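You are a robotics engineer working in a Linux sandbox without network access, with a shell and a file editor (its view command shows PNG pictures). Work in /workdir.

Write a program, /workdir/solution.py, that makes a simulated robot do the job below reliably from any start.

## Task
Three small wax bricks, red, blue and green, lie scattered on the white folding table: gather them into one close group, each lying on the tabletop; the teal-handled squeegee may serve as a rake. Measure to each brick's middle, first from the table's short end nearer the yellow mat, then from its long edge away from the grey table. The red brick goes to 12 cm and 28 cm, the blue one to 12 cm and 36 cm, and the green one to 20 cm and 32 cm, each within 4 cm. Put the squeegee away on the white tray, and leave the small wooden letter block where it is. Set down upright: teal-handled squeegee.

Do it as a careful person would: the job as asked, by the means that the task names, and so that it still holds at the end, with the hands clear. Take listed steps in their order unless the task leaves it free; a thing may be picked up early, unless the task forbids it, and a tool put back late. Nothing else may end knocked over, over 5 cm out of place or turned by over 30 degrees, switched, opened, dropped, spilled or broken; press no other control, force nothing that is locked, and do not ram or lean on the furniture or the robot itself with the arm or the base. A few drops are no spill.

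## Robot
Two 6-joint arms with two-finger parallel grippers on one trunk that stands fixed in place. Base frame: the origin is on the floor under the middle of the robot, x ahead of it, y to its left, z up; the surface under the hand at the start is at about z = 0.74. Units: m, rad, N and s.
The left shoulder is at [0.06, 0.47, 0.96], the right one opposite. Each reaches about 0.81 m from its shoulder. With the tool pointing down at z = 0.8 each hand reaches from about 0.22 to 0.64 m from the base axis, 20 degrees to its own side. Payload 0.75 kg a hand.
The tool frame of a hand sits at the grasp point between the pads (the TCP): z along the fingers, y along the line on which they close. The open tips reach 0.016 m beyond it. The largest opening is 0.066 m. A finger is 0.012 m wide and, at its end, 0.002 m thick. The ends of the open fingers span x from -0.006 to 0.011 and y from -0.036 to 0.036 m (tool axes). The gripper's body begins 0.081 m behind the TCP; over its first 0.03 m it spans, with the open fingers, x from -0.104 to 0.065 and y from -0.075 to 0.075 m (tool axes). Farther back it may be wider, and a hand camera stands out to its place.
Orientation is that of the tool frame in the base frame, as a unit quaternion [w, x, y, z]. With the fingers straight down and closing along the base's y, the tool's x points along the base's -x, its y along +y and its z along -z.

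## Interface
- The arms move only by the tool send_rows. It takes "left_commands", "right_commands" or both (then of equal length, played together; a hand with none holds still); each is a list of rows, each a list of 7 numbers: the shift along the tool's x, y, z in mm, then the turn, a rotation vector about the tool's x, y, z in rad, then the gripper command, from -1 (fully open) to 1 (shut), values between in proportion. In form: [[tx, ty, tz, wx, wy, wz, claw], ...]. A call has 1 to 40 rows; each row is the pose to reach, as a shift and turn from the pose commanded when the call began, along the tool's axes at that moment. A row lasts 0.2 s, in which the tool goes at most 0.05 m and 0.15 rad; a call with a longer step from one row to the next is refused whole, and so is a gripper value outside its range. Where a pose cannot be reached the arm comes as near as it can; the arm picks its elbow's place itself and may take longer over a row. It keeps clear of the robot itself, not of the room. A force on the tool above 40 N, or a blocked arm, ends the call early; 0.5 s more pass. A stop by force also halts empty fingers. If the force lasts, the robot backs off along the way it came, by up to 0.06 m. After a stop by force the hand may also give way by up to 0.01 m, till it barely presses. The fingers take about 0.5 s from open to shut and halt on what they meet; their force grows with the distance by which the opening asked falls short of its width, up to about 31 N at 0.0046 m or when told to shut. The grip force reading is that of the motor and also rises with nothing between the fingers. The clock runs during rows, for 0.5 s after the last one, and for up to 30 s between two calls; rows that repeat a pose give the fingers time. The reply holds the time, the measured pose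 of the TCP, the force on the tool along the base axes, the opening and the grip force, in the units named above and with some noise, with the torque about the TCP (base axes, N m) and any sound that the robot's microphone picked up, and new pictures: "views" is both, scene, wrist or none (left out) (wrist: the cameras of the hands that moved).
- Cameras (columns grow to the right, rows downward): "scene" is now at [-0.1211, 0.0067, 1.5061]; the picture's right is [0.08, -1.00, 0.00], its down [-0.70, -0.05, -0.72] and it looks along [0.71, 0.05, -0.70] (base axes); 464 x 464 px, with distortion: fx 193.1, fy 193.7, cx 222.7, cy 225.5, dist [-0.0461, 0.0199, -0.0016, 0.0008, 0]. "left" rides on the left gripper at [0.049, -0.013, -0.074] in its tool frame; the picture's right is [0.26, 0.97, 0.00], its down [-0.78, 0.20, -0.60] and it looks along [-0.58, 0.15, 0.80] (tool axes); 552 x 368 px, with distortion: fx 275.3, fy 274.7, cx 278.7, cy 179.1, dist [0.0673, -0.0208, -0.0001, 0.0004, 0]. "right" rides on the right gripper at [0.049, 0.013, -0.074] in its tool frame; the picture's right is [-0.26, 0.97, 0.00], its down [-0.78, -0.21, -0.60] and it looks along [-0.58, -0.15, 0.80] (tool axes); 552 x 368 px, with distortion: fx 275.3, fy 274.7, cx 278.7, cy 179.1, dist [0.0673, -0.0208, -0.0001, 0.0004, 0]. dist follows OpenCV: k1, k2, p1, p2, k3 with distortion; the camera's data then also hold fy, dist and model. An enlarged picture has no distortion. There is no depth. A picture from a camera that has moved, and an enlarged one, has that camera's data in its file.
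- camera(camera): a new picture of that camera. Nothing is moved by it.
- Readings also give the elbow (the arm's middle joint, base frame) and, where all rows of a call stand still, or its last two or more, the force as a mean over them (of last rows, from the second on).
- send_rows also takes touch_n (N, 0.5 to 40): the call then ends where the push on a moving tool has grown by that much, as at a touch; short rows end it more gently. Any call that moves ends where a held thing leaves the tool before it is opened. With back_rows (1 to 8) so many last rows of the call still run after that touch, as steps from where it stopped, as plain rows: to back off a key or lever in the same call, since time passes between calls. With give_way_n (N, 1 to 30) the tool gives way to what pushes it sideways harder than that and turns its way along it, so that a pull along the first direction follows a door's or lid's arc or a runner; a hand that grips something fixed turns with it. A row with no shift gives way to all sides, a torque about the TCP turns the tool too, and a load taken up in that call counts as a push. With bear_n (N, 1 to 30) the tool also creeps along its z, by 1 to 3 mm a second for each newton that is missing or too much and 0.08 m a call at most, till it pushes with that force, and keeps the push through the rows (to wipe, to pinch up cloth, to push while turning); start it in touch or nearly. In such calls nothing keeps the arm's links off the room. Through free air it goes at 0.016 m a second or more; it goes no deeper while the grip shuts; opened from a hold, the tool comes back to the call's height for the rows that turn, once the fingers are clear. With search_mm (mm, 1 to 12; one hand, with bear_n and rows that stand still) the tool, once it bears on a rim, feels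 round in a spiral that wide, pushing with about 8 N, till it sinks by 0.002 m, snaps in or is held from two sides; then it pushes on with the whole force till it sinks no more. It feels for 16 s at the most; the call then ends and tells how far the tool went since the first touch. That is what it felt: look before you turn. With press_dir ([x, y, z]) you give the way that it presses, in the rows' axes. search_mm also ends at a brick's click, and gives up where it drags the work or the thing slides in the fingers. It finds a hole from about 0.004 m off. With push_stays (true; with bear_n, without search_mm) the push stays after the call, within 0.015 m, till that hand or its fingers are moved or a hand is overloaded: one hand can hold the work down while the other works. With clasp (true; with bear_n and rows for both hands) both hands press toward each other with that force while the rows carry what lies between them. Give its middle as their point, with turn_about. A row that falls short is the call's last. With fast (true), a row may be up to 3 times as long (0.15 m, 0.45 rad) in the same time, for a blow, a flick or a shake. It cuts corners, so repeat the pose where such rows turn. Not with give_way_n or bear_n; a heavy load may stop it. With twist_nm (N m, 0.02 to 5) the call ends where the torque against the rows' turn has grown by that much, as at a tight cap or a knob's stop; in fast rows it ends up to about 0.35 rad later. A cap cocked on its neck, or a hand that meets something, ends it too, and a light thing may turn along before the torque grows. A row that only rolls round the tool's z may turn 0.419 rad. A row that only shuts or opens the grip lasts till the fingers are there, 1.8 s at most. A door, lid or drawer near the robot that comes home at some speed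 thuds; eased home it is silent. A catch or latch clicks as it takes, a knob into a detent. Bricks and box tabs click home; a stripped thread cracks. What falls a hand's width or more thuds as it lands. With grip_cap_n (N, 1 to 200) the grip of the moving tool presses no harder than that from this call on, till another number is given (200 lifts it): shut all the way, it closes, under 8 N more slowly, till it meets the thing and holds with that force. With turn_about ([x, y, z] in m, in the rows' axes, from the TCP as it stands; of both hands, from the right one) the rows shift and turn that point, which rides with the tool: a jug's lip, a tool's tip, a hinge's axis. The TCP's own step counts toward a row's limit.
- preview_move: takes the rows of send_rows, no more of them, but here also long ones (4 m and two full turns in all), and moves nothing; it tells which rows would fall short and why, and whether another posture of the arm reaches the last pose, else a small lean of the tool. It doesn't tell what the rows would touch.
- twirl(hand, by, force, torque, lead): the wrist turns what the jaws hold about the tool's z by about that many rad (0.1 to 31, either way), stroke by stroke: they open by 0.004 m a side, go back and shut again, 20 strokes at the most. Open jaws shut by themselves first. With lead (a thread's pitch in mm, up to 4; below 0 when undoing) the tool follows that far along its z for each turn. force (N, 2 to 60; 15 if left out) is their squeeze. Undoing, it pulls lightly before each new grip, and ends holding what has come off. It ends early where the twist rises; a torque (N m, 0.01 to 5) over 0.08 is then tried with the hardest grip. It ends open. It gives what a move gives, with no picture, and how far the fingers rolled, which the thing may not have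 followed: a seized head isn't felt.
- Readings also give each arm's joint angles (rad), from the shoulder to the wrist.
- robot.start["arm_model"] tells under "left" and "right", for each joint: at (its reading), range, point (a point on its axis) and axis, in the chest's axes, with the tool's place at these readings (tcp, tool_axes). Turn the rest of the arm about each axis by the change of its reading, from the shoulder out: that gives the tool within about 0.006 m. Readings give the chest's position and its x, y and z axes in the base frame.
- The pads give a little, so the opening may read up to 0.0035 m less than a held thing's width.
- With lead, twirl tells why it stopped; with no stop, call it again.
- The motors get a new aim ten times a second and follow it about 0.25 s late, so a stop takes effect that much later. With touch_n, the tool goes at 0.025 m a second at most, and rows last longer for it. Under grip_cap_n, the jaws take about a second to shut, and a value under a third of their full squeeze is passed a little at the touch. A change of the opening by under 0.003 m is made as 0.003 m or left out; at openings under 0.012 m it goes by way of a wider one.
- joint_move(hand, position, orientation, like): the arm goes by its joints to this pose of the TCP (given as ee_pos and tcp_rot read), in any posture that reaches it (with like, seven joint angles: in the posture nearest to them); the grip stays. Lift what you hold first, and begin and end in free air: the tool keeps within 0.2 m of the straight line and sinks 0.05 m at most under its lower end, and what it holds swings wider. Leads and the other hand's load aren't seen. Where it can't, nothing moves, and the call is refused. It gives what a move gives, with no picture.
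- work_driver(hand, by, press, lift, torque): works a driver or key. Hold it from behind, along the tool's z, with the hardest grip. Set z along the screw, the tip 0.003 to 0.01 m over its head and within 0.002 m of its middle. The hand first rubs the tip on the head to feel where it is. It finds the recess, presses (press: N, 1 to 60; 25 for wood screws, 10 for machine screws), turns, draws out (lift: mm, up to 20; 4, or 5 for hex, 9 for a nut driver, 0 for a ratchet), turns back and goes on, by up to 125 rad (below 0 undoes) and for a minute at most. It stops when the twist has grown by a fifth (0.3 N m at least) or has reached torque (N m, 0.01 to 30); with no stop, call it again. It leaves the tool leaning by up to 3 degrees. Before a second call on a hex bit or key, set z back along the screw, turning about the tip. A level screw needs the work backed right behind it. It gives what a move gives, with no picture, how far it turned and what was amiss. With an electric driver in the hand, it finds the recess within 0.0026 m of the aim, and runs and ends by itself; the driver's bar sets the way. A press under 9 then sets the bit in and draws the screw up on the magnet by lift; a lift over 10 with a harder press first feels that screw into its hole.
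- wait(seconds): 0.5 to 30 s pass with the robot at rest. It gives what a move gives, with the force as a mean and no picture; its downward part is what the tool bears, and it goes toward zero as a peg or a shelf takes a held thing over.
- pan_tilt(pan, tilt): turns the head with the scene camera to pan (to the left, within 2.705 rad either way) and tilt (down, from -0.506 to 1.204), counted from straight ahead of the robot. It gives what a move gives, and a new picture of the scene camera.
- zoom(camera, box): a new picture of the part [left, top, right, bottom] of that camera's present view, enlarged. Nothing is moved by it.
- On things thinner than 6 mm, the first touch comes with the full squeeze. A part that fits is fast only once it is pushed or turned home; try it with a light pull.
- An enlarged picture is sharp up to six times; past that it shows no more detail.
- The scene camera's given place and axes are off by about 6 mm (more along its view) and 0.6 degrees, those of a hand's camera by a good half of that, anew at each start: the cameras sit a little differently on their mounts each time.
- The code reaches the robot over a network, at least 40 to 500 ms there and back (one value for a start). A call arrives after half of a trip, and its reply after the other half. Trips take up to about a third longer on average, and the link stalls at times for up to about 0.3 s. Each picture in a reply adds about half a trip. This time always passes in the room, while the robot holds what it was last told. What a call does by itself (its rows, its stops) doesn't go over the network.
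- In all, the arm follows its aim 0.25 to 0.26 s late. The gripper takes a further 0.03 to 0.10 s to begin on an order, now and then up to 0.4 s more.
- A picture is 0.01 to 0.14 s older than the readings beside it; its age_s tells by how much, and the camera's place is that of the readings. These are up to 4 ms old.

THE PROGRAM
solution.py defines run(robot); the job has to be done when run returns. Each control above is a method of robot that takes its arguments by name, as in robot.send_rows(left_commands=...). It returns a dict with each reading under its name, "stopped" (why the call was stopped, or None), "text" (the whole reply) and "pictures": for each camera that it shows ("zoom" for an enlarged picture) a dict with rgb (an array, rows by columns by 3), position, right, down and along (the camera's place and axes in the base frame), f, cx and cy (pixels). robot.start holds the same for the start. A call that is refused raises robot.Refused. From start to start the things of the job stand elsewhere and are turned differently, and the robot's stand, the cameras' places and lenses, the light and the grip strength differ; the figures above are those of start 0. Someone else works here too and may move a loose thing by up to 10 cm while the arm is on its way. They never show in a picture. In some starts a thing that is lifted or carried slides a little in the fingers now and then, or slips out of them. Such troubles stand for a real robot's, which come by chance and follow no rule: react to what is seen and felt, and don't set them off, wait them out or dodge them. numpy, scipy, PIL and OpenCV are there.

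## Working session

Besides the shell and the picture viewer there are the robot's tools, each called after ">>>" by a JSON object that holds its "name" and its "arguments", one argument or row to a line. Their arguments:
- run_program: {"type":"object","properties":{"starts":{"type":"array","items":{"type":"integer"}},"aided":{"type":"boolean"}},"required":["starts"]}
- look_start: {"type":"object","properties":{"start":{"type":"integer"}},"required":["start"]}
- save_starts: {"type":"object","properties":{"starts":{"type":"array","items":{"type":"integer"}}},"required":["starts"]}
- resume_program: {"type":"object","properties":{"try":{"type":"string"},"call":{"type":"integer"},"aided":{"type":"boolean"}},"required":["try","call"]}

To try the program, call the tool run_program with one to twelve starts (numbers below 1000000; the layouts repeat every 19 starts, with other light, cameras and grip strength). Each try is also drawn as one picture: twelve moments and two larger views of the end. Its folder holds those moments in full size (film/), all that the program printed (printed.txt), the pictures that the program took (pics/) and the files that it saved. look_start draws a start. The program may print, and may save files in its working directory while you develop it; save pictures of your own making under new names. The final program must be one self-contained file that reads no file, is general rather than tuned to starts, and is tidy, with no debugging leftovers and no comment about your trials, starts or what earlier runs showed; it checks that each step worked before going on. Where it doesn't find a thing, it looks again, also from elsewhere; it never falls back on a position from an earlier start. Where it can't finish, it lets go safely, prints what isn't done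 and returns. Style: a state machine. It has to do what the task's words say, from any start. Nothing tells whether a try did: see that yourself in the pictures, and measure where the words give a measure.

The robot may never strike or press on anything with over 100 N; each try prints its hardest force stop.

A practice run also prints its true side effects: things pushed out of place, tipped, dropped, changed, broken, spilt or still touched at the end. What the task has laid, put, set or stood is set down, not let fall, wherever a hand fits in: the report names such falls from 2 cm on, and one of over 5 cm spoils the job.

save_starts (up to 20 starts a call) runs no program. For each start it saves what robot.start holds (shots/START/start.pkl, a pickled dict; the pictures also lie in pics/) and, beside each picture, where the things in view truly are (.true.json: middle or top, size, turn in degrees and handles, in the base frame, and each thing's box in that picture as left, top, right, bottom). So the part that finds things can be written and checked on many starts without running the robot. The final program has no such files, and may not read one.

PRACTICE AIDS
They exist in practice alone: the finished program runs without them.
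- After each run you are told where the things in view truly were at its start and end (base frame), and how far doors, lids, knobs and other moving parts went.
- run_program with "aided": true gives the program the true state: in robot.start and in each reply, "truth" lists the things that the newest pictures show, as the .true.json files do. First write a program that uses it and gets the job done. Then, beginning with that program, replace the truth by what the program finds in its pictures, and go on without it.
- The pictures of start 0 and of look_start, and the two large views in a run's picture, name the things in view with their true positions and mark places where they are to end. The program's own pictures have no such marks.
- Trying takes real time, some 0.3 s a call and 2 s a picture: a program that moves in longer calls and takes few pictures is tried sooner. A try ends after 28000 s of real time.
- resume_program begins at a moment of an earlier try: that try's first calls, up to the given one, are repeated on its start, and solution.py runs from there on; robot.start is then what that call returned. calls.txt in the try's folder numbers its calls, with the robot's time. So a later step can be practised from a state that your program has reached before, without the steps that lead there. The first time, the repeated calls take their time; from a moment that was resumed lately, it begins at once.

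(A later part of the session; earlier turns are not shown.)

View /workdir/my/scenes0.png

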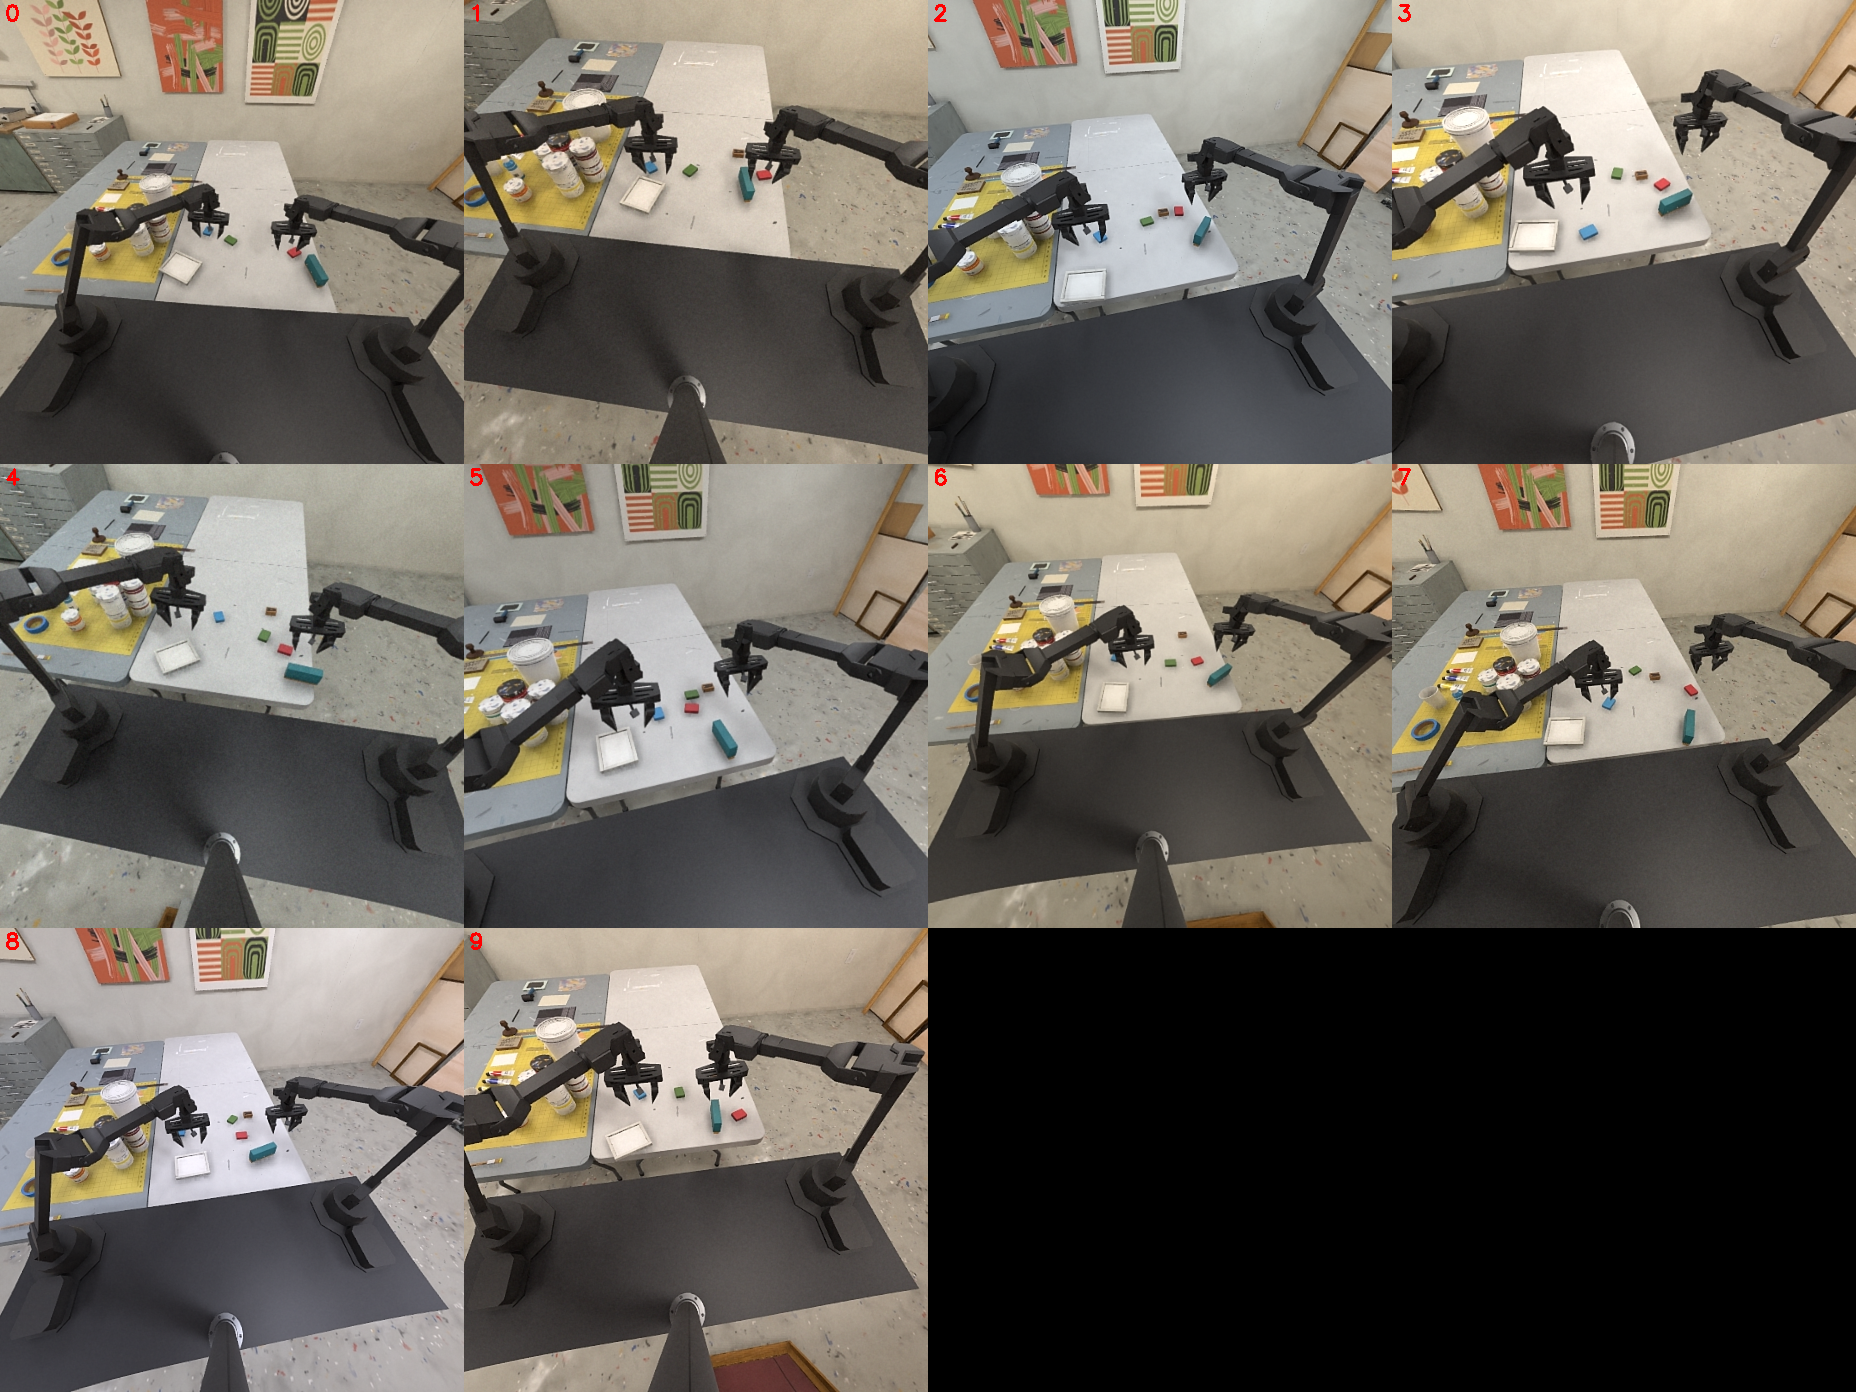

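View /workdir/my/s0.png

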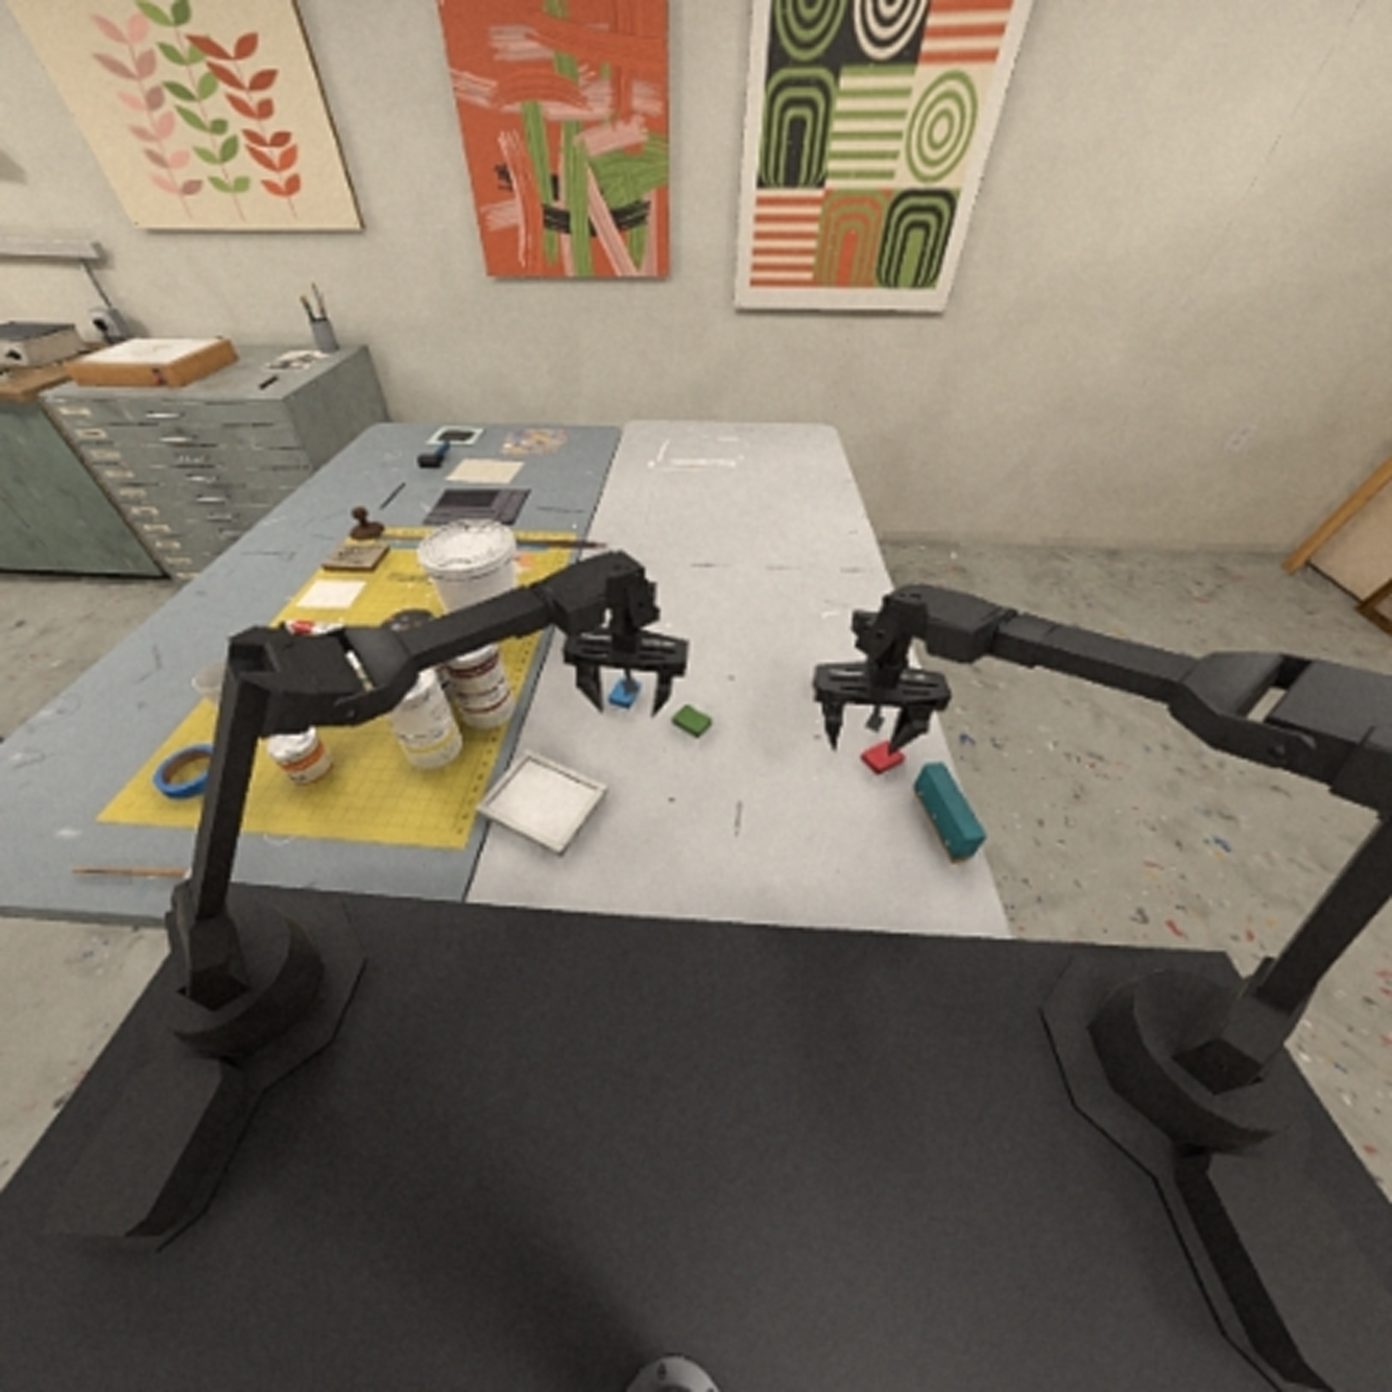

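```bash
cd /workdir; cat > reach.py <<'E'
import json,numpy as np
for s in range(19):
    things=[]
    for c in ['scene','left','right']:
        for t in json.load(open(f'shots/{s}/pics/000_{c}.true.json'))['things']:
            t=dict(t); t.pop('box',None)
            if t not in things: things.append(t)
    out=f'{s:2d} '
    for t in things:
        if 'wax' in t['name'] or 'squee' in t['name'] or 'tray' in t['name']:
            c=np.array(t['centre'][:2]); o=[]
            for sh in ([.06,.47],[.06,-.47]):
                d=c-sh; r=np.hypot(*d); a=np.degrees(np.arctan2(d[1],d[0]))
                ax=t['yaw']+(0 if 'squee' in t['name'] else 90)
                o.append(f'{r:.2f}/{(ax-a+90)%180-90:+3.0f}')
            out+=f" | {t['name'][:3]} "+' '.join(o)
    print(out)
E
python3 reach.py
cat > solution.py <<'E'
import numpy as np, pickle, time
from scipy.spatial.transform import Rotation as Rot
def quat(q): return Rot.from_quat([q[1],q[2],q[3],q[0]]).as_matrix()
def tool(yaw,tilt=0):
    # yaw: way the camera looks
    return (Rot.from_euler('z',yaw,degrees=True)*Rot.from_euler('y',180-tilt,degrees=True)).as_matrix()
class B:
    def __init__(s,robot): s.r=robot; s.last=robot.start; s.log=[]; s.claw={'left':-1,'right':-1}
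    def keep(s,tag,rep):
        if 'left_ee_pos' in rep: s.last=rep
        s.log.append((tag,rep)); return rep
    def pose(s,h): return np.array(s.last[h+'_ee_pos']),quat(s.last[h+'_tcp_rot'])
    def move(s,h,p,R,step=0.03,views='none',**k):
        p0,R0=s.pose(h); d=R0.T@(np.array(p)-p0); w=Rot.from_matrix(R0.T@R).as_rotvec()
        n=max(1,int(np.ceil(max(np.linalg.norm(d)/step,np.linalg.norm(w)/0.13))))
        rows=[[*(d*1000*i/n),*(w*i/n),s.claw[h]] for i in range(1,n+1)]
        rows=[[float(v) for v in r] for r in rows]
        rep=s.keep('move',s.r.send_rows(**{h+'_commands':rows},views=views,**k))
        p1,R1=s.pose(h)
        print(h,'to',np.round(p,3),'err',np.round((p1-p)*1000,1),np.round(np.degrees(Rot.from_matrix(R1@R.T).as_rotvec()),1),rep['stopped'],rep[h+'_wrist_force'],rep[h+'_joint angles'],rep['clock'])
        return rep
def run(robot):
    b=B(robot)
    print(robot.start.keys()); print(robot.start.get('truth'))
    r=b.keep('z',robot.zoom(camera='scene',box=[140,190,340,320])); print(r.keys(), r['text'])
    print({k:(v if k!='rgb' else v.shape) for k,v in r['pictures']['zoom'].items()})
    r=b.move('right',[0.40,-0.25,0.90],tool(-78)); print(r['text'])
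    r=b.move('right',[0.40,-0.25,0.90],tool(-78))
    r=b.keep('c',robot.camera(camera='right')); print(r.keys(),r['text'])
    r=b.move('right',[0.37,-0.28,0.79],tool(-78,10))
    r=b.keep('c',robot.camera(camera='right'))
    r=b.keep('z',robot.zoom(camera='right',box=[100,50,450,300]))
    print({k:(v if k!='rgb' else v.shape) for k,v in r['pictures']['zoom'].items()})
    r=b.move('right',[0.40,-0.25,0.90],tool(-78))
    r=b.move('right',[0.50,-0.34,0.90],tool(-168))
    r=b.move('right',[0.49,-0.342,0.80],tool(-168,10))
    r=b.keep('c',robot.camera(camera='right'))
    r=b.move('right',[0.50,-0.34,0.92],tool(-168))
    r=b.move('right',[0.36,-0.20,0.92],tool(-180))
    r=b.keep('c',robot.camera(camera='right'))
    r=b.move('left',[0.36,0.22,0.88],tool(0))
    r=b.keep('c',robot.camera(camera='left'))
    r=b.move('left',[0.36,0.22,0.82],tool(0))
    r=b.keep('c',robot.camera(camera='left'))
    r=b.keep('z',robot.zoom(camera='scene',box=[160,180,260,280]))
    pickle.dump(b.log,open('log.pkl','wb'))
E
```

```text
 0  | enc 0.68/-83 0.70/+11 | enc 0.89/ +3 0.48/-78 | enc 0.65/+14 0.84/-63 | tea 0.90/+81 0.34/ -6 | ges 0.40/-79 0.78/ +0
 1  | enc 0.66/ +2 0.76/-80 | enc 0.89/-21 0.59/+83 | enc 0.57/+62 0.90/-14 | tea 0.77/+65 0.55/-24 | ges 0.43/+15 0.82/-78
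 2  | enc 0.85/-32 0.66/+72 | enc 1.00/+40 0.63/-26 | enc 0.66/+65 0.76/-18 | tea 0.95/+21 0.45/-54 | ges 0.43/-49 0.68/+18
 3  | enc 0.89/+25 0.67/-47 | enc 0.97/ -4 0.52/-75 | enc 0.59/-15 0.56/+55 | tea 0.91/ -7 0.40/-88 | ges 0.45/-59 0.73/+18
 4  | enc 0.75/+28 0.67/-55 | enc 0.78/-51 0.57/+42 | enc 0.69/+48 0.88/-24 | tea 0.76/-32 0.42/+47 | ges 0.40/-28 0.84/+61
 5  | enc 0.93/-40 0.64/+69 | enc 0.86/-56 0.57/+45 | enc 0.75/+51 0.66/-32 | tea 0.82/+75 0.37/-23 | ges 0.54/+50 0.69/-49
 6  | enc 0.80/-40 0.57/+55 | enc 0.92/-15 0.51/+89 | enc 0.66/ +8 0.80/-72 | tea 0.93/+10 0.36/-70 | ges 0.46/+42 0.66/-70
 7  | enc 0.93/-12 0.68/-81 | enc 1.04/+80 0.45/+15 | enc 0.67/+16 0.60/-79 | tea 0.86/+50 0.26/-49 | ges 0.44/-49 0.68/+20
 8  | enc 0.90/ +3 0.69/-68 | enc 0.84/-40 0.56/+58 | enc 0.67/+22 0.82/-56 | tea 0.82/ -9 0.39/+76 | ges 0.53/-37 0.64/+35
 9  | enc 0.80/+49 0.70/-29 | enc 0.89/ -6 0.43/-89 | enc 0.70/+57 0.83/-18 | tea 0.79/+54 0.46/-39 | ges 0.46/-27 0.71/+48
10  | enc 0.76/-28 0.67/+70 | enc 0.82/+71 0.56/-13 | enc 0.70/-18 0.80/+85 | tea 0.77/-58 0.35/+14 | ges 0.41/-76 0.77/ +4
11  | enc 0.84/+21 0.56/-60 | enc 0.97/-69 0.58/+41 | enc 0.59/-42 0.75/+50 | tea 0.96/+17 0.36/-58 | ges 0.43/+79 0.73/-27
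12  | enc 0.84/-32 0.59/+67 | enc 0.87/+61 0.42/-25 | enc 0.72/+48 0.69/-36 | tea 0.79/-20 0.35/+57 | ges 0.40/-71 0.74/ +1
13  | enc 0.84/-72 0.69/+33 | enc 1.03/-76 0.57/+39 | enc 0.62/+78 0.78/ -5 | tea 0.90/-31 0.24/+58 | ges 0.46/+23 0.64/+86
14  | enc 0.78/-73 0.56/+19 | enc 0.84/-58 0.63/+44 | enc 0.67/-54 0.73/+42 | tea 0.83/+71 0.48/-16 | ges 0.41/-54 0.77/+26
15  | enc 0.80/-49 0.60/+49 | enc 0.87/-47 0.51/+51 | enc 0.65/ -3 0.66/+85 | tea 0.80/-76 0.29/ -6 | ges 0.52/-11 0.60/+54
16  | enc 0.70/-24 0.68/+70 | enc 0.80/+10 0.56/-76 | enc 0.61/ +5 0.76/-80 | tea 0.88/-62 0.26/+24 | ges 0.44/ +2 0.71/+75
17  | enc 0.77/-76 0.68/+23 | enc 0.89/-46 0.56/+57 | enc 0.62/+37 0.59/-65 | tea 0.85/+19 0.34/-76 | ges 0.45/+41 0.75/-60
18  | enc 0.90/-90 0.67/+18 | enc 0.84/-16 0.46/+76 | enc 0.68/+45 0.77/-35 | tea 0.85/-40 0.30/+42 | ges 0.50/-12 0.62/+54
```

>>> {"name": "run_program", "arguments": {
  "starts": [0],
  "aided": true
}}

```text
start 0: the program ran to its end; ended at 19 s after 19 calls; force stops 0; side effects: none; picture: runs/003_start0/film.png
truly, at the start (base frame, m): encaustic wax cake middle [0.565, 0.02, 0.749], turned -35.0 degrees; white folding table top [1.09, -0.05, 0.74], turned 180.0 degrees; encaustic wax cake middle [0.505, -0.299, 0.749], turned -147.0 degrees; encaustic wax cake middle [0.626, 0.146, 0.749], turned 74.0 degrees; teal-handled squeegee middle [0.387, -0.364, 0.775], turned -168.0 degrees; gesso tray middle [0.385, 0.244, 0.749], turned -24.0 degrees; paint jar lid middle [0.569, 0.388, 0.9], turned 114.0 degrees; paint jar middle [0.569, 0.388, 0.865], turned 114.0 degrees; paint jar lid middle [0.57, 0.388, 0.817], turned 105.0 degrees; paint jar lid middle [0.477, 0.455, 0.9], turned 114.0 degrees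; wood type letter A middle [0.673, -0.23, 0.751], turned 180.0 degrees; paint jar middle [0.477, 0.455, 0.865], turned 114.0 degrees; paint jar middle [0.57, 0.388, 0.782], turned 105.0 degrees; paint jar lid middle [0.478, 0.455, 0.817], turned 105.0 degrees; paint jar middle [0.478, 0.455, 0.782], turned 105.0 degrees; paint jar lid middle [0.602, 0.502, 0.9], turned 114.0 degrees
truly, at the end (base frame, m): encaustic wax cake middle [0.565, 0.02, 0.749], turned -35.0 degrees; white folding table top [1.09, -0.05, 0.74], turned 180.0 degrees; encaustic wax cake middle [0.505, -0.299, 0.749], turned -147.0 degrees; encaustic wax cake middle [0.626, 0.146, 0.749], turned 74.0 degrees; teal-handled squeegee middle [0.387, -0.364, 0.775], turned -168.0 degrees; gesso tray middle [0.385, 0.244, 0.749], turned -24.0 degrees; wood type letter A middle [0.673, -0.23, 0.751], turned 180.0 degrees; paint jar lid middle [0.478, 0.455, 0.817], turned 105.0 degrees; paint jar middle [0.477, 0.455, 0.865], turned 114.0 degrees; paint jar lid middle [0.57, 0.388, 0.817], turned 105.0 degrees; paint jar middle [0.478, 0.455, 0.782], turned 105.0 degrees; paint jar middle [0.569, 0.388, 0.865], turned 114.0 degrees; paint jar lid middle [0.477, 0.455, 0.9], turned 114.0 degrees; paint jar middle [0.57, 0.388, 0.782], turned 105.0 degrees; paint jar lid middle [0.569, 0.388, 0.9], turned 114.0 degrees; paint jar middle [0.602, 0.502, 0.865], turned 114.0 degrees
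 0.6 -0.7  0.3] None [2.9, 2.0, 6.9] [0.578, 0.257, 0.0, 1.751, 0.003, 1.117, 1.93] 3.2
clock: 3.2
left_ee_pos: [0.4058, 0.0998, 0.9542]
left_tcp_rot: [-0.004, 0.001, 1.0, 0.005]
left_wrist_force: [-2.2, 1.9, -1.7]
left_ft_torque: [-0.23, -0.08, 0.02]
left_opening: 0.0659
left_grip_force: 0.0
left_joint angles: [0.82, 0.564, 0.0, 1.1, 0.0, 1.492, 0.817]
left_elbow: [0.204, 0.3159, 1.182]
right_ee_pos: [0.4019, -0.2463, 0.908]
right_tcp_rot: [0.001, 0.627, 0.779, 0.008]
right_wrist_force: [2.9, 2.0, 6.9]
right_ft_torque: [-0.17, 0.43, 0.0]
right_opening: 0.0659
right_grip_force: 0.1
right_joint angles: [0.578, 0.257, 0.0, 1.751, 0.003, 1.117, 1.93]
right_elbow: [0.1721, -0.397, 1.235]
right joints allow a turn about the tool's z of: [1.047, -4.887]
chest position: [0.0, -0.0, 0.96]
chest axes: [[1.0, 0.0, 0.0], [0.0, 1.0, 0.0], [0.0, 0.0, 1.0]]
head pan, tilt: [0.077, 0.771]
right to [ 0.4  -0.25  0.9 ] err [ 0.1 -1.5 -0.6] [ 0.1 -0.1 -0.2] None [3.1, 1.9, 6.9] [0.571, 0.265, 0.0, 1.772, 0.003, 1.105, 1.932] 4.1
dict_keys(['stopped', 'text', 'taken', 'truth', 'pictures']) taken
right to [ 0.37 -0.28  0.79] err [ 1.4 -1.3  1.9] [ 0.3  0.1 -0.4] None [4.1, 2.5, 6.0] [0.628, 0.414, 0.0, 1.99, -0.209, 0.82, 2.145] 6.0
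{'position': array([ 0.3721, -0.2204,  0.8535]), 'right': array([ 0.998 , -0.0493,  0.0416]), 'down': array([-0.0641, -0.6893,  0.7217]), 'along': array([-0.0069, -0.7229, -0.691 ]), 'f': 414.4, 'cx': 281.4, 'cy': 192.0, 'age_s': 0.029, 'rgb': (372, 552, 3)}
right to [ 0.4  -0.25  0.9 ] err [ -7.6  -2.8 -21.9] [-2.1  1.8  0.6] None [-2.4, 0.3, -11.1] [0.585, 0.305, 0.0, 1.792, -0.014, 1.091, 1.943] 8.3
right to [ 0.5  -0.34  0.9 ] err [-10.5  11.4  13.8] [ 1.3 -1.  10.3] None [-17.3, -4.2, -2.5] [0.311, 0.377, 0.0, 1.546, 0.019, 1.196, 3.056] 11.4
right to [ 0.49  -0.342  0.8  ] err [-0.3  8.3 95.5] [ 4.3 -8.5  8.6] None [-17.7, -5.0, -0.1] [0.295, 0.417, 0.0, 1.546, 0.031, 1.19, 3.06] 12.4
right to [ 0.5  -0.34  0.92] err [ -8.    5.1 -23. ] [1.8 0.8 8.5] None [-19.2, -5.2, -1.9] [0.288, 0.419, 0.0, 1.539, 0.035, 1.19, 3.06] 13.7
right to [ 0.36 -0.2   0.92] err [ 132.2 -134.8  -22.9] [ 1.8  0.6 20.4] None [-4.0, -1.9, 0.3] [0.288, 0.419, 0.0, 1.539, 0.035, 1.192, 3.061] 14.6
left to [0.36 0.22 0.88] err [-0.7 -1.2 -5.3] [0.5 0.8 0.1] None [12.7, -11.6, -2.6] [0.696, 0.276, 0.0, 1.85, 0.003, 1.031, 0.696] 16.8
left to [0.36 0.22 0.82] err [ 3.6 -2.2 15.2] [-1.3 -1.3  0.1] None [2.4, -3.1, 5.9] [0.691, 0.337, 0.0, 1.915, 0.003, 0.859, 0.689] 18.3
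```

```bash
cd /workdir; ls runs/003_start0 runs/003_start0/pics; cat runs/003_start0/printed.txt | cut -c1-600 | head -12; cat runs/003_start0/calls.txt | cut -c1-200
```

```text
runs/003_start0:
calls.txt
film
film.png
log.pkl
pics
printed.txt
solution.py

runs/003_start0/pics:
000_left.json
000_left.png
000_right.json
000_right.png
000_scene.json
000_scene.png
001_zoom.json
001_zoom.png
004_right.json
004_right.png
007_right.json
007_right.png
008_zoom.json
008_zoom.png
013_right.json
013_right.png
016_right.json
016_right.png
019_left.json
019_left.png
021_left.json
021_left.png
022_zoom.json
022_zoom.png
dict_keys(['stopped', 'text', 'clock', 'left_ee_pos', 'left_tcp_rot', 'left_wrist_force', 'left_ft_torque', 'left_opening', 'left_grip_force', 'left_joint angles', 'left_elbow', 'right_ee_pos', 'right_tcp_rot', 'right_wrist_force', 'right_ft_torque', 'right_opening', 'right_grip_force', 'right_joint angles', 'right_elbow', 'chest position', 'chest axes', 'head pan, tilt', 'truth', 'pictures', 'arm_model'])
[{'name': 'encaustic wax cake', 'centre': [0.565, 0.02, 0.749], 'size': [0.044, 0.06, 0.018], 'yaw': -35.0, 'tilt': 0, 'foot_top_z': [0.74, 0.758]}, {'name': 'white folding table', 'top': [1.09, -0.05, 0.74], 'size': [1.68, 0.66], 'yaw': 180.0}, {'name': 'encaustic wax cake', 'centre': [0.505, -0.299, 0.749], 'size': [0.044, 0.06, 0.018], 'yaw': -147.0, 'tilt': 0, 'foot_top_z': [0.74, 0.758]}, {'name': 'encaustic wax cake', 'centre': [0.626, 0.146, 0.749], 'size': [0.044, 0.06, 0.018], 'yaw': 74.0, 'tilt': 0, 'foot_top_z': [0.74, 0.758]}, {'name': 'teal-handled squeegee', 'centre': [0.387, -0.
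dict_keys(['stopped', 'text', '2.27 times; it has an f, cx and cy of its own', 'truth', 'pictures']) 2.27 times; it has an f, cx and cy of its own
{'position': array([-0.1211,  0.0067,  1.5061]), 'right': array([ 0.0771, -0.997 ,  0.    ]), 'down': array([-0.6953, -0.0538, -0.7167]), 'along': array([ 0.7146,  0.0553, -0.6973]), 'f': 438.9, 'cx': 191.6, 'cy': 162.9, 'age_s': 0.021, 'rgb': (464, 464, 3)}
right to [ 0.4  -0.25  0.9 ] err [1.9 3.7 8. ] [ 0.6 -0.7  0.3] None [2.9, 2.0, 6.9] [0.578, 0.257, 0.0, 1.751, 0.003, 1.117, 1.93] 3.2
clock: 3.2
left_ee_pos: [0.4058, 0.0998, 0.9542]
left_tcp_rot: [-0.004, 0.001, 1.0, 0.005]
left_wrist_force: [-2.2, 1.9, -1.7]
left_ft_torque: [-0.23, -0.08, 0.02]
left_opening: 0.0659
left_grip_force: 0.0
1 0.1 s zoom
2 3.2 s send_rows
3 4.1 s send_rows
4 4.4 s camera
5 6.0 s send_rows
6 6.3 s camera
7 6.6 s zoom
8 8.3 s send_rows
9 11.4 s send_rows
10 12.4 s send_rows
11 12.6 s camera
12 13.7 s send_rows
13 14.6 s send_rows
14 14.9 s camera
15 16.8 s send_rows
16 17.0 s camera
17 18.3 s send_rows
18 18.5 s camera
19 18.9 s zoom
```

View /workdir/runs/003_start0/film.png

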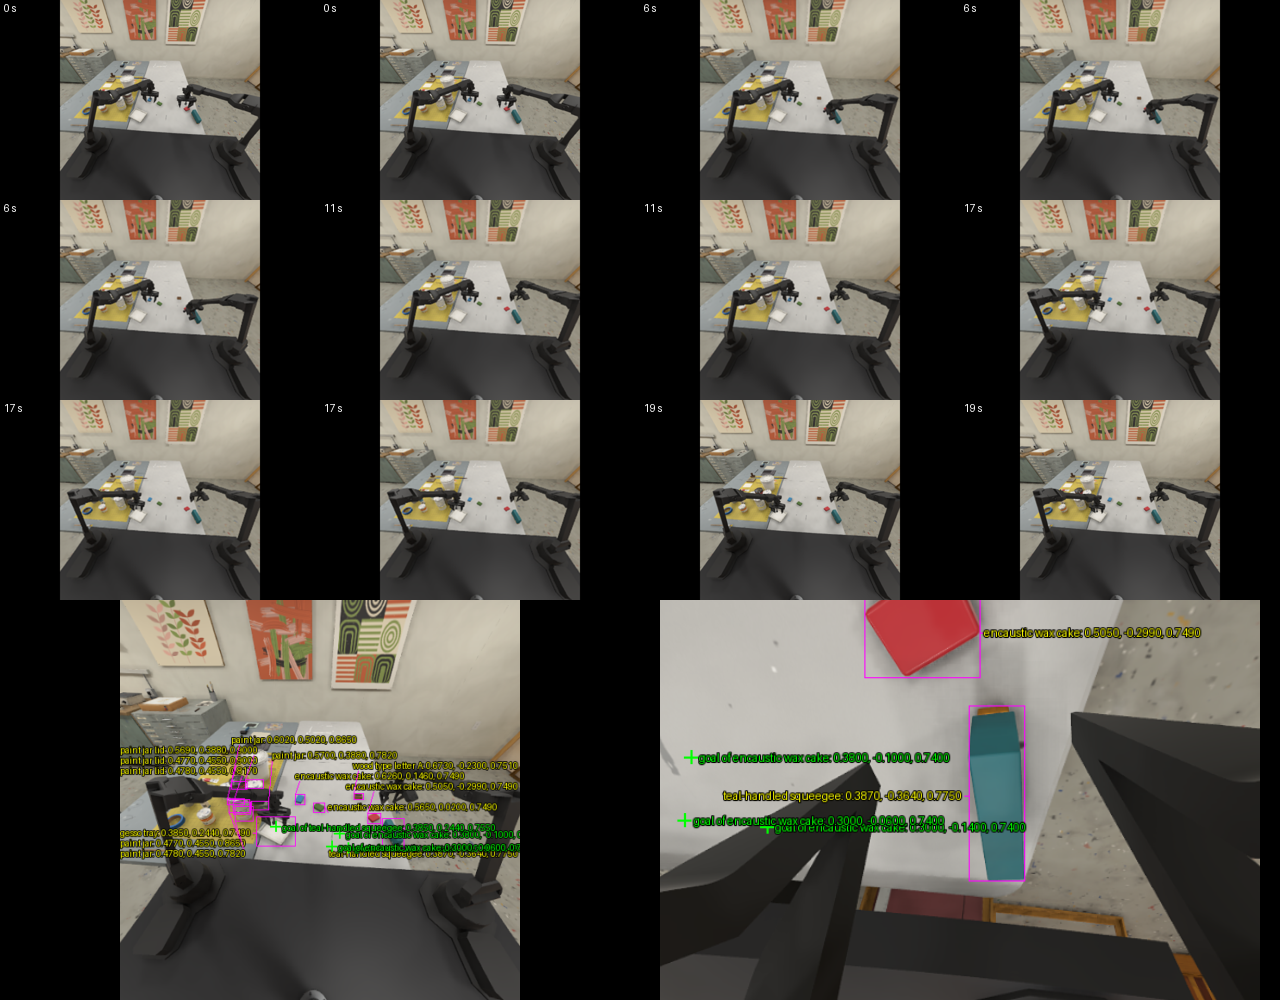

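```bash
cd /workdir; cat > mk.py <<'E'
import sys,cv2,numpy as np
# mk.py out cols scale files...
out,cols,sc=sys.argv[1],int(sys.argv[2]),float(sys.argv[3])
ims=[cv2.imread(f) for f in sys.argv[4:]]
H=max(i.shape[0] for i in ims);W=max(i.shape[1] for i in ims)
L=[]
for f,i in zip(sys.argv[4:],ims):
    c=np.zeros((H,W,3),np.uint8);c[:i.shape[0],:i.shape[1]]=i
    c=cv2.resize(c,None,fx=sc,fy=sc,interpolation=cv2.INTER_AREA if sc<1 else cv2.INTER_CUBIC)
    cv2.putText(c,f.split('/')[-1][:-4],(3,14),0,0.45,(255,0,255),1);L.append(c)
while len(L)%cols: L.append(np.zeros_like(L[0]))
cv2.imwrite(out,np.vstack([np.hstack(L[i:i+cols]) for i in range(0,len(L),cols)]))
E
P=runs/003_start0/pics; python3 mk.py my/a.png 3 1 $P/001_zoom.png $P/004_right.png $P/007_right.png $P/008_zoom.png $P/013_right.png $P/019_left.png $P/021_left.png $P/022_zoom.png
```

```text
(no output)
```

View /workdir/my/a.png

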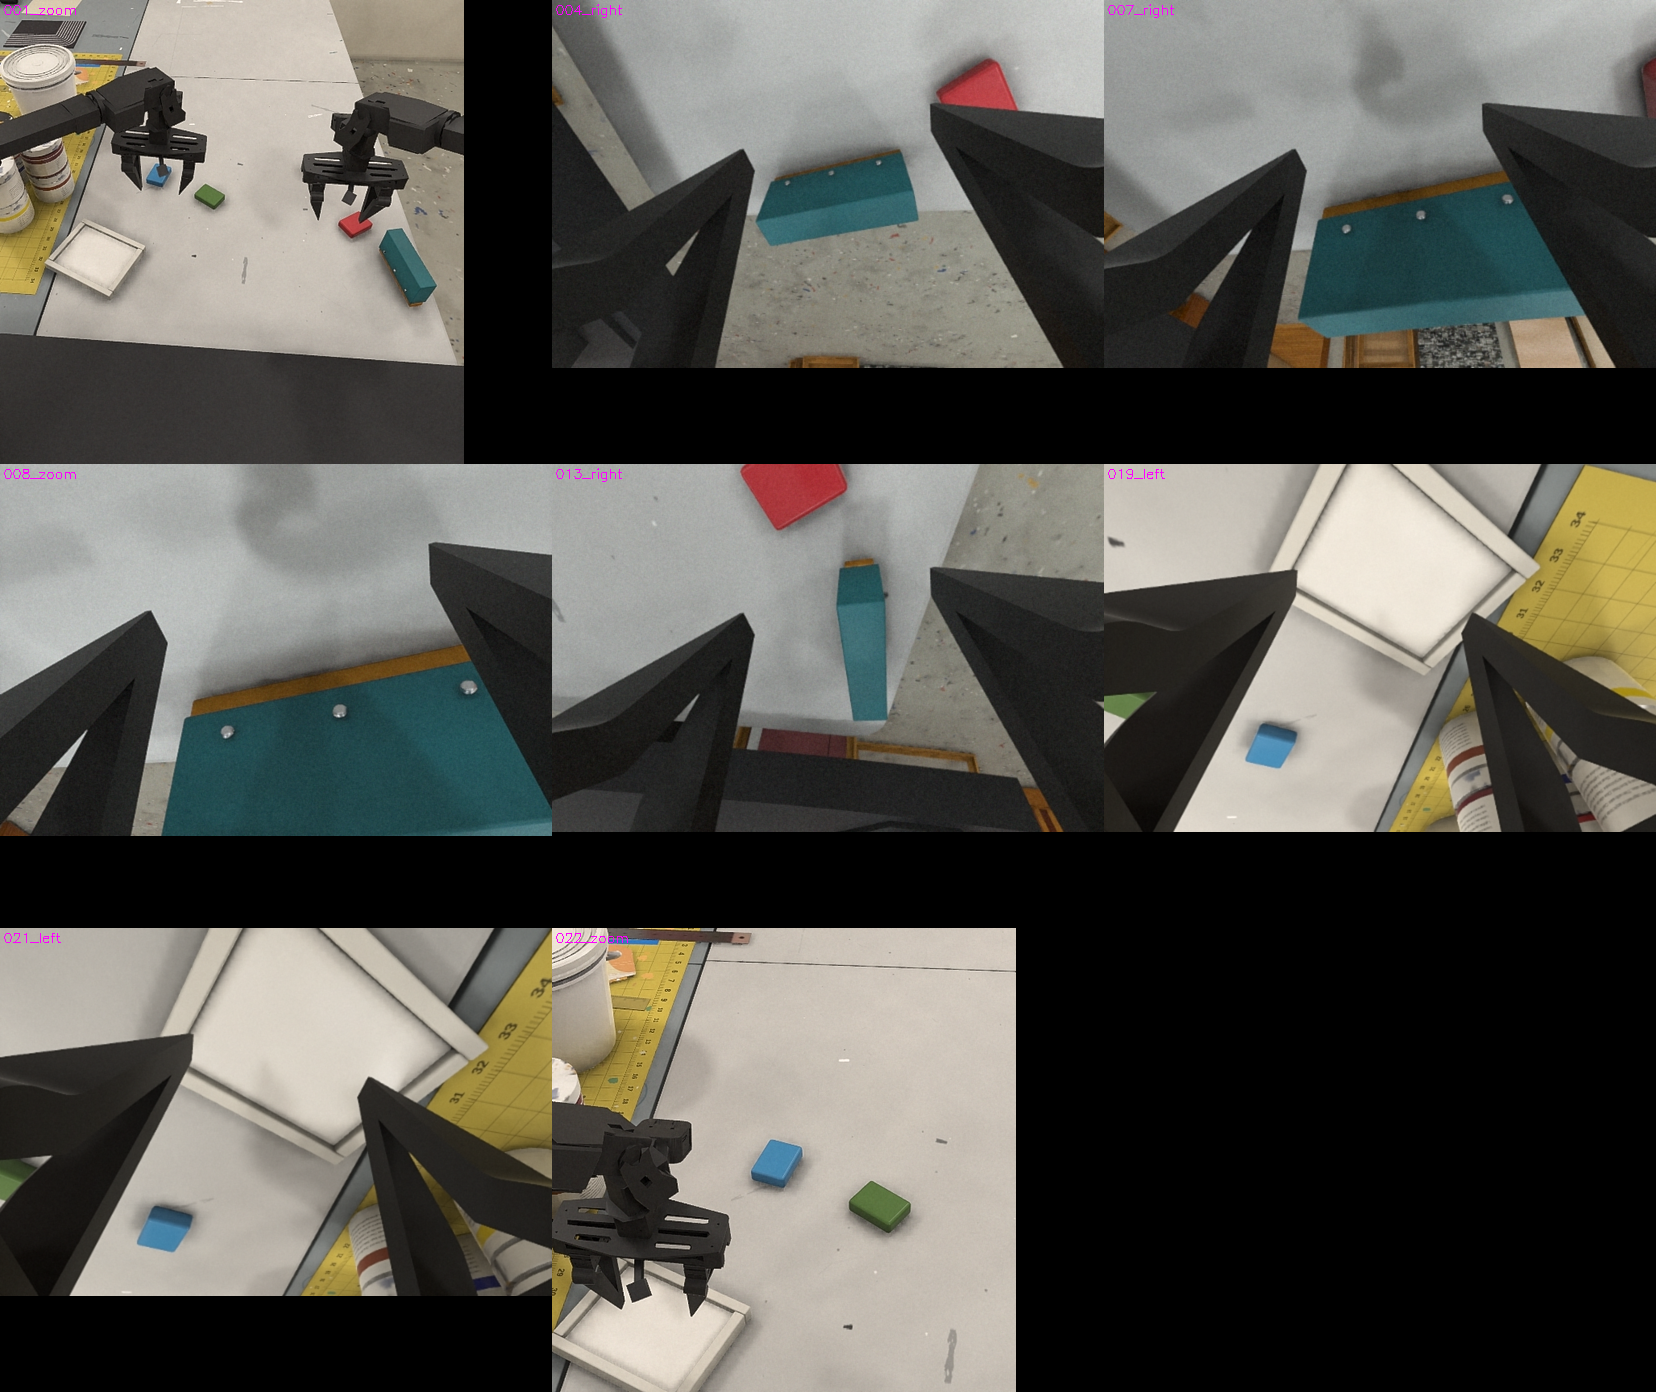

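```bash
cd /workdir; cat > camerr.py <<'E'
import json,pickle,numpy as np,cv2,sys
from scipy.optimize import least_squares
from scipy.spatial.transform import Rotation as Rot
def corners(t):
    s=np.array(t['size'])/2
    c=np.array([[a,b,d] for a in(-1,1) for b in(-1,1) for d in(-1,1)])*s
    return Rot.from_euler('z',t['yaw'],degrees=True).apply(c)+t['centre']
def proj(p,P,pos,R):
    q=(P-pos)@R; x,y=q[:,0]/q[:,2],q[:,1]/q[:,2]
    if 'dist' in p:
        k1,k2,p1,p2,k3=p['dist']; r2=x*x+y*y; g=1+k1*r2+k2*r2*r2
        x,y=x*g+2*p1*x*y+p2*(r2+2*x*x),y*g+p1*(r2+2*y*y)+2*p2*x*y
    return np.c_[p['f']*x+p['cx'],p.get('fy',p['f'])*y+p['cy']]
def fit(p,things,shape):
    R0=np.c_[p['right'],p['down'],p['along']]; H,W=shape
    T=[t for t in things if 'box' in t and 'jar' not in t['name']]
    def res(v):
        R=Rot.from_rotvec(v[3:]).as_matrix()@R0; r=[]
        for t in T:
            u=proj(p,corners(t),p['position']+v[:3],R); b=np.r_[u.min(0),u.max(0)]
            for k in range(4):
                if 0<t['box'][k]<(W,H)[k%2]: r.append(b[k]-t['box'][k])
        return np.r_[r,v[:3]/0.02,v[3:]/0.2]
    o=least_squares(res,np.zeros(6),loss='soft_l1')
    return o.x,len(o.fun)-6,np.sqrt(np.mean(o.fun[:-6]**2)) if len(o.fun)>6 else 0
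if __name__=='__main__':
  for s in range(19):
    d=pickle.load(open(f'shots/{s}/start.pkl','rb')); out=f'{s:2d}'
    for c in ['scene','left','right']:
        p=d['pictures'][c]; v,n,e=fit(p,json.load(open(f'shots/{s}/pics/000_{c}.true.json'))['things'],p['rgb'].shape[:2])
        out+=f" | {c[0]} {np.round(v[:3]*1000).astype(int)} {np.round(np.degrees(v[3:]),1)} n{n} e{e:.1f}"
    print(out)
E
python3 camerr.py; cat runs/003_start0/pics/007_right.json; python3 -c "
import pickle
L=pickle.load(open('runs/003_start0/log.pkl','rb'))
print(L[3][1]['truth'][:5])"
```

```text
 0 | s [ 0 -1 -3] [ 0.5 -0.8 -0.2] n20 e0.5 | l [-14   1   1] [ 1.4 -1.3 -3.2] n11 e6.7 | r [ 9 15  2] [-2.3  3.8 -2.7] n12 e6.2
 1 | s [-14  -6   8] [ 0.2 -0.3  0. ] n24 e0.7 | l [  5 -19  -4] [-0.2  1.8  2.9] n15 e4.1 | r [ 3 -3  7] [ 2.5  3.8 -0.6] n12 e0.9
 2 | s [-4  0 -3] [ 0.9 -0.2 -0.1] n24 e0.5 | l [-10  -7  -1] [-1.7 -0.9  1.3] n7 e1.0 | r [-7  4  7] [0.7 0.2 3.1] n12 e0.5
 3 | s [ 3 -6 -5] [-0.  -0.2 -0.1] n24 e0.6 | l [ 4 -5 -2] [-1.6  2.6  0.7] n15 e7.6 | r [ 2 11  1] [-1.1  1.8  2.8] n11 e1.0
 4 | s [-4  2  5] [-0.4 -0.1  0. ] n24 e0.5 | l [ 2  7 -2] [ 0.9 -0.6 -0.4] n8 e1.3 | r [0 1 3] [ 1.4  0.  -1.5] n16 e11.9
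 5 | s [-3  0 -3] [ 0.4 -0.4 -0.5] n24 e0.6 | l [ -4  32 -16] [ 1.7 -0.9 -3. ] n11 e24.6 | r [  9 -16  35] [0.9 5.9 0.3] n15 e1.3
 6 | s [ 1 -3  6] [ 0.4 -0.1 -0.7] n24 e1.3 | l [-15 -19   2] [-2.8 -2.4  2.2] n14 e7.5 | r [5 2 3] [ 3.4  2.9 -3.5] n15 e8.1
 7 | s [-8 12 -2] [ 0.  -0.8 -0.6] n24 e0.5 | l [ -7  52 -21] [-8.3 -3.1 -6.4] n14 e15.1 | r [-6 18 18] [-5.1 -0.8  3.6] n8 e2.4
 8 | s [-4 -4  0] [ 1.2 -0.2 -0.5] n24 e0.8 | l [2 3 1] [-1.   2.1  5.4] n12 e15.2 | r [0 0 4] [-0.6  0.8 -0.2] n15 e14.4
 9 | s [-7 -4 -4] [ 0.4 -1.  -0. ] n20 e0.8 | l [ 4 -3 -4] [-1.3 -1.5 -0.1] n14 e4.7 | r [-3  6  5] [-3.5 -1.4  2.3] n16 e2.4
10 | s [-4  6  0] [ 0.2 -0.  -0. ] n24 e0.5 | l [-6 -8 -7] [-0.6 -1.1  0.3] n7 e1.6 | r [-4 18  3] [-3.1 -1.3  0.2] n11 e1.1
11 | s [ -2  -2 -16] [ 0.5 -0.7  0.3] n20 e0.6 | l [-25  15   7] [-3.  -2.1  0.9] n12 e17.3 | r [ 2 19 -6] [-2.8  0.3 -0.5] n12 e1.8
12 | s [-6 -4 -2] [0.1 0.  0.4] n24 e0.4 | l [-19 -18 -13] [ 0.4 -4.2  1.7] n7 e0.6 | r [44 38 25] [-4.   6.1 -6.2] n15 e7.2
13 | s [-8  3  2] [-0.1 -0.7 -0.2] n20 e0.7 | l [100 -23  82] [ 4.2 19.9 -5.4] n7 e2.0 | r [  1 -10  10] [-0.1  0.3  1.8] n7 e0.9
14 | s [-5 -2  1] [ 0.8  0.1 -1.2] n24 e0.4 | l [-23  -7 -18] [ 0.9 -4.4 -3.6] n10 e10.4 | r [ 1  4 21] [ 2.   3.2 -2. ] n19 e4.6
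15 | s [-4 -3 12] [-0.2  0.  -0.1] n24 e0.6 | l [ 11 -62  -3] [8.9 3.3 2.4] n10 e17.9 | r [14  1 36] [ 2.   4.  -1.1] n8 e0.5
16 | s [-5  3  6] [ 0.   0.6 -0.1] n24 e0.4 | l [-21  -8 -12] [ 0.5 -3.6 -2. ] n14 e10.3 | r [ 5  7 16] [-0.8  1.4  0. ] n11 e12.5
17 | s [-9 10 -5] [-0.1 -0.6 -0.5] n24 e0.6 | l [1 5 2] [-0.8  0.1  0. ] n6 e0.1 | r [ 9 44 31] [-7.6  3.7 -3.4] n11 e12.2
18 | s [-1  0 -1] [ 0.2 -0.4 -0.3] n24 e0.5 | l [10 -5 11] [-0.5  3.4  3.1] n13 e6.5 | r [ -4 -50   0] [11.5 -0.8  2.4] n12 e12.0
{"position": [0.3724, -0.2204, 0.8544], "right": [0.9978, -0.0502, 0.0432], "down": [-0.0659, -0.6903, 0.7206], "along": [-0.0063, -0.7219, -0.692], "f": 275.3, "cx": 278.7, "cy": 179.1, "fy": 274.7, "dist": [0.0673, -0.0208, -0.0001, 0.0004, 0], "model": "radial", "age_s": 0.046}[{'name': 'encaustic wax cake', 'centre': [0.565, 0.02, 0.749], 'size': [0.044, 0.06, 0.018], 'yaw': -35.0, 'tilt': 0, 'foot_top_z': [0.74, 0.758]}, {'name': 'white folding table', 'top': [1.09, -0.05, 0.74], 'size': [1.68, 0.66], 'yaw': 180.0}, {'name': 'encaustic wax cake', 'centre': [0.505, -0.299, 0.749], 'size': [0.044, 0.06, 0.018], 'yaw': -147.0, 'tilt': 0, 'foot_top_z': [0.74, 0.758]}, {'name': 'encaustic wax cake', 'centre': [0.626, 0.146, 0.749], 'size': [0.044, 0.06, 0.018], 'yaw': 74.0, 'tilt': 0, 'foot_top_z': [0.74, 0.758]}, {'name': 'teal-handled squeegee', 'centre': [0.387, -0.364, 0.775], 'size': [0.13, 0.032, 0.07], 'yaw': -168.0, 'tilt': 0, 'foot_top_z': [0.74, 0.81]}]
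```

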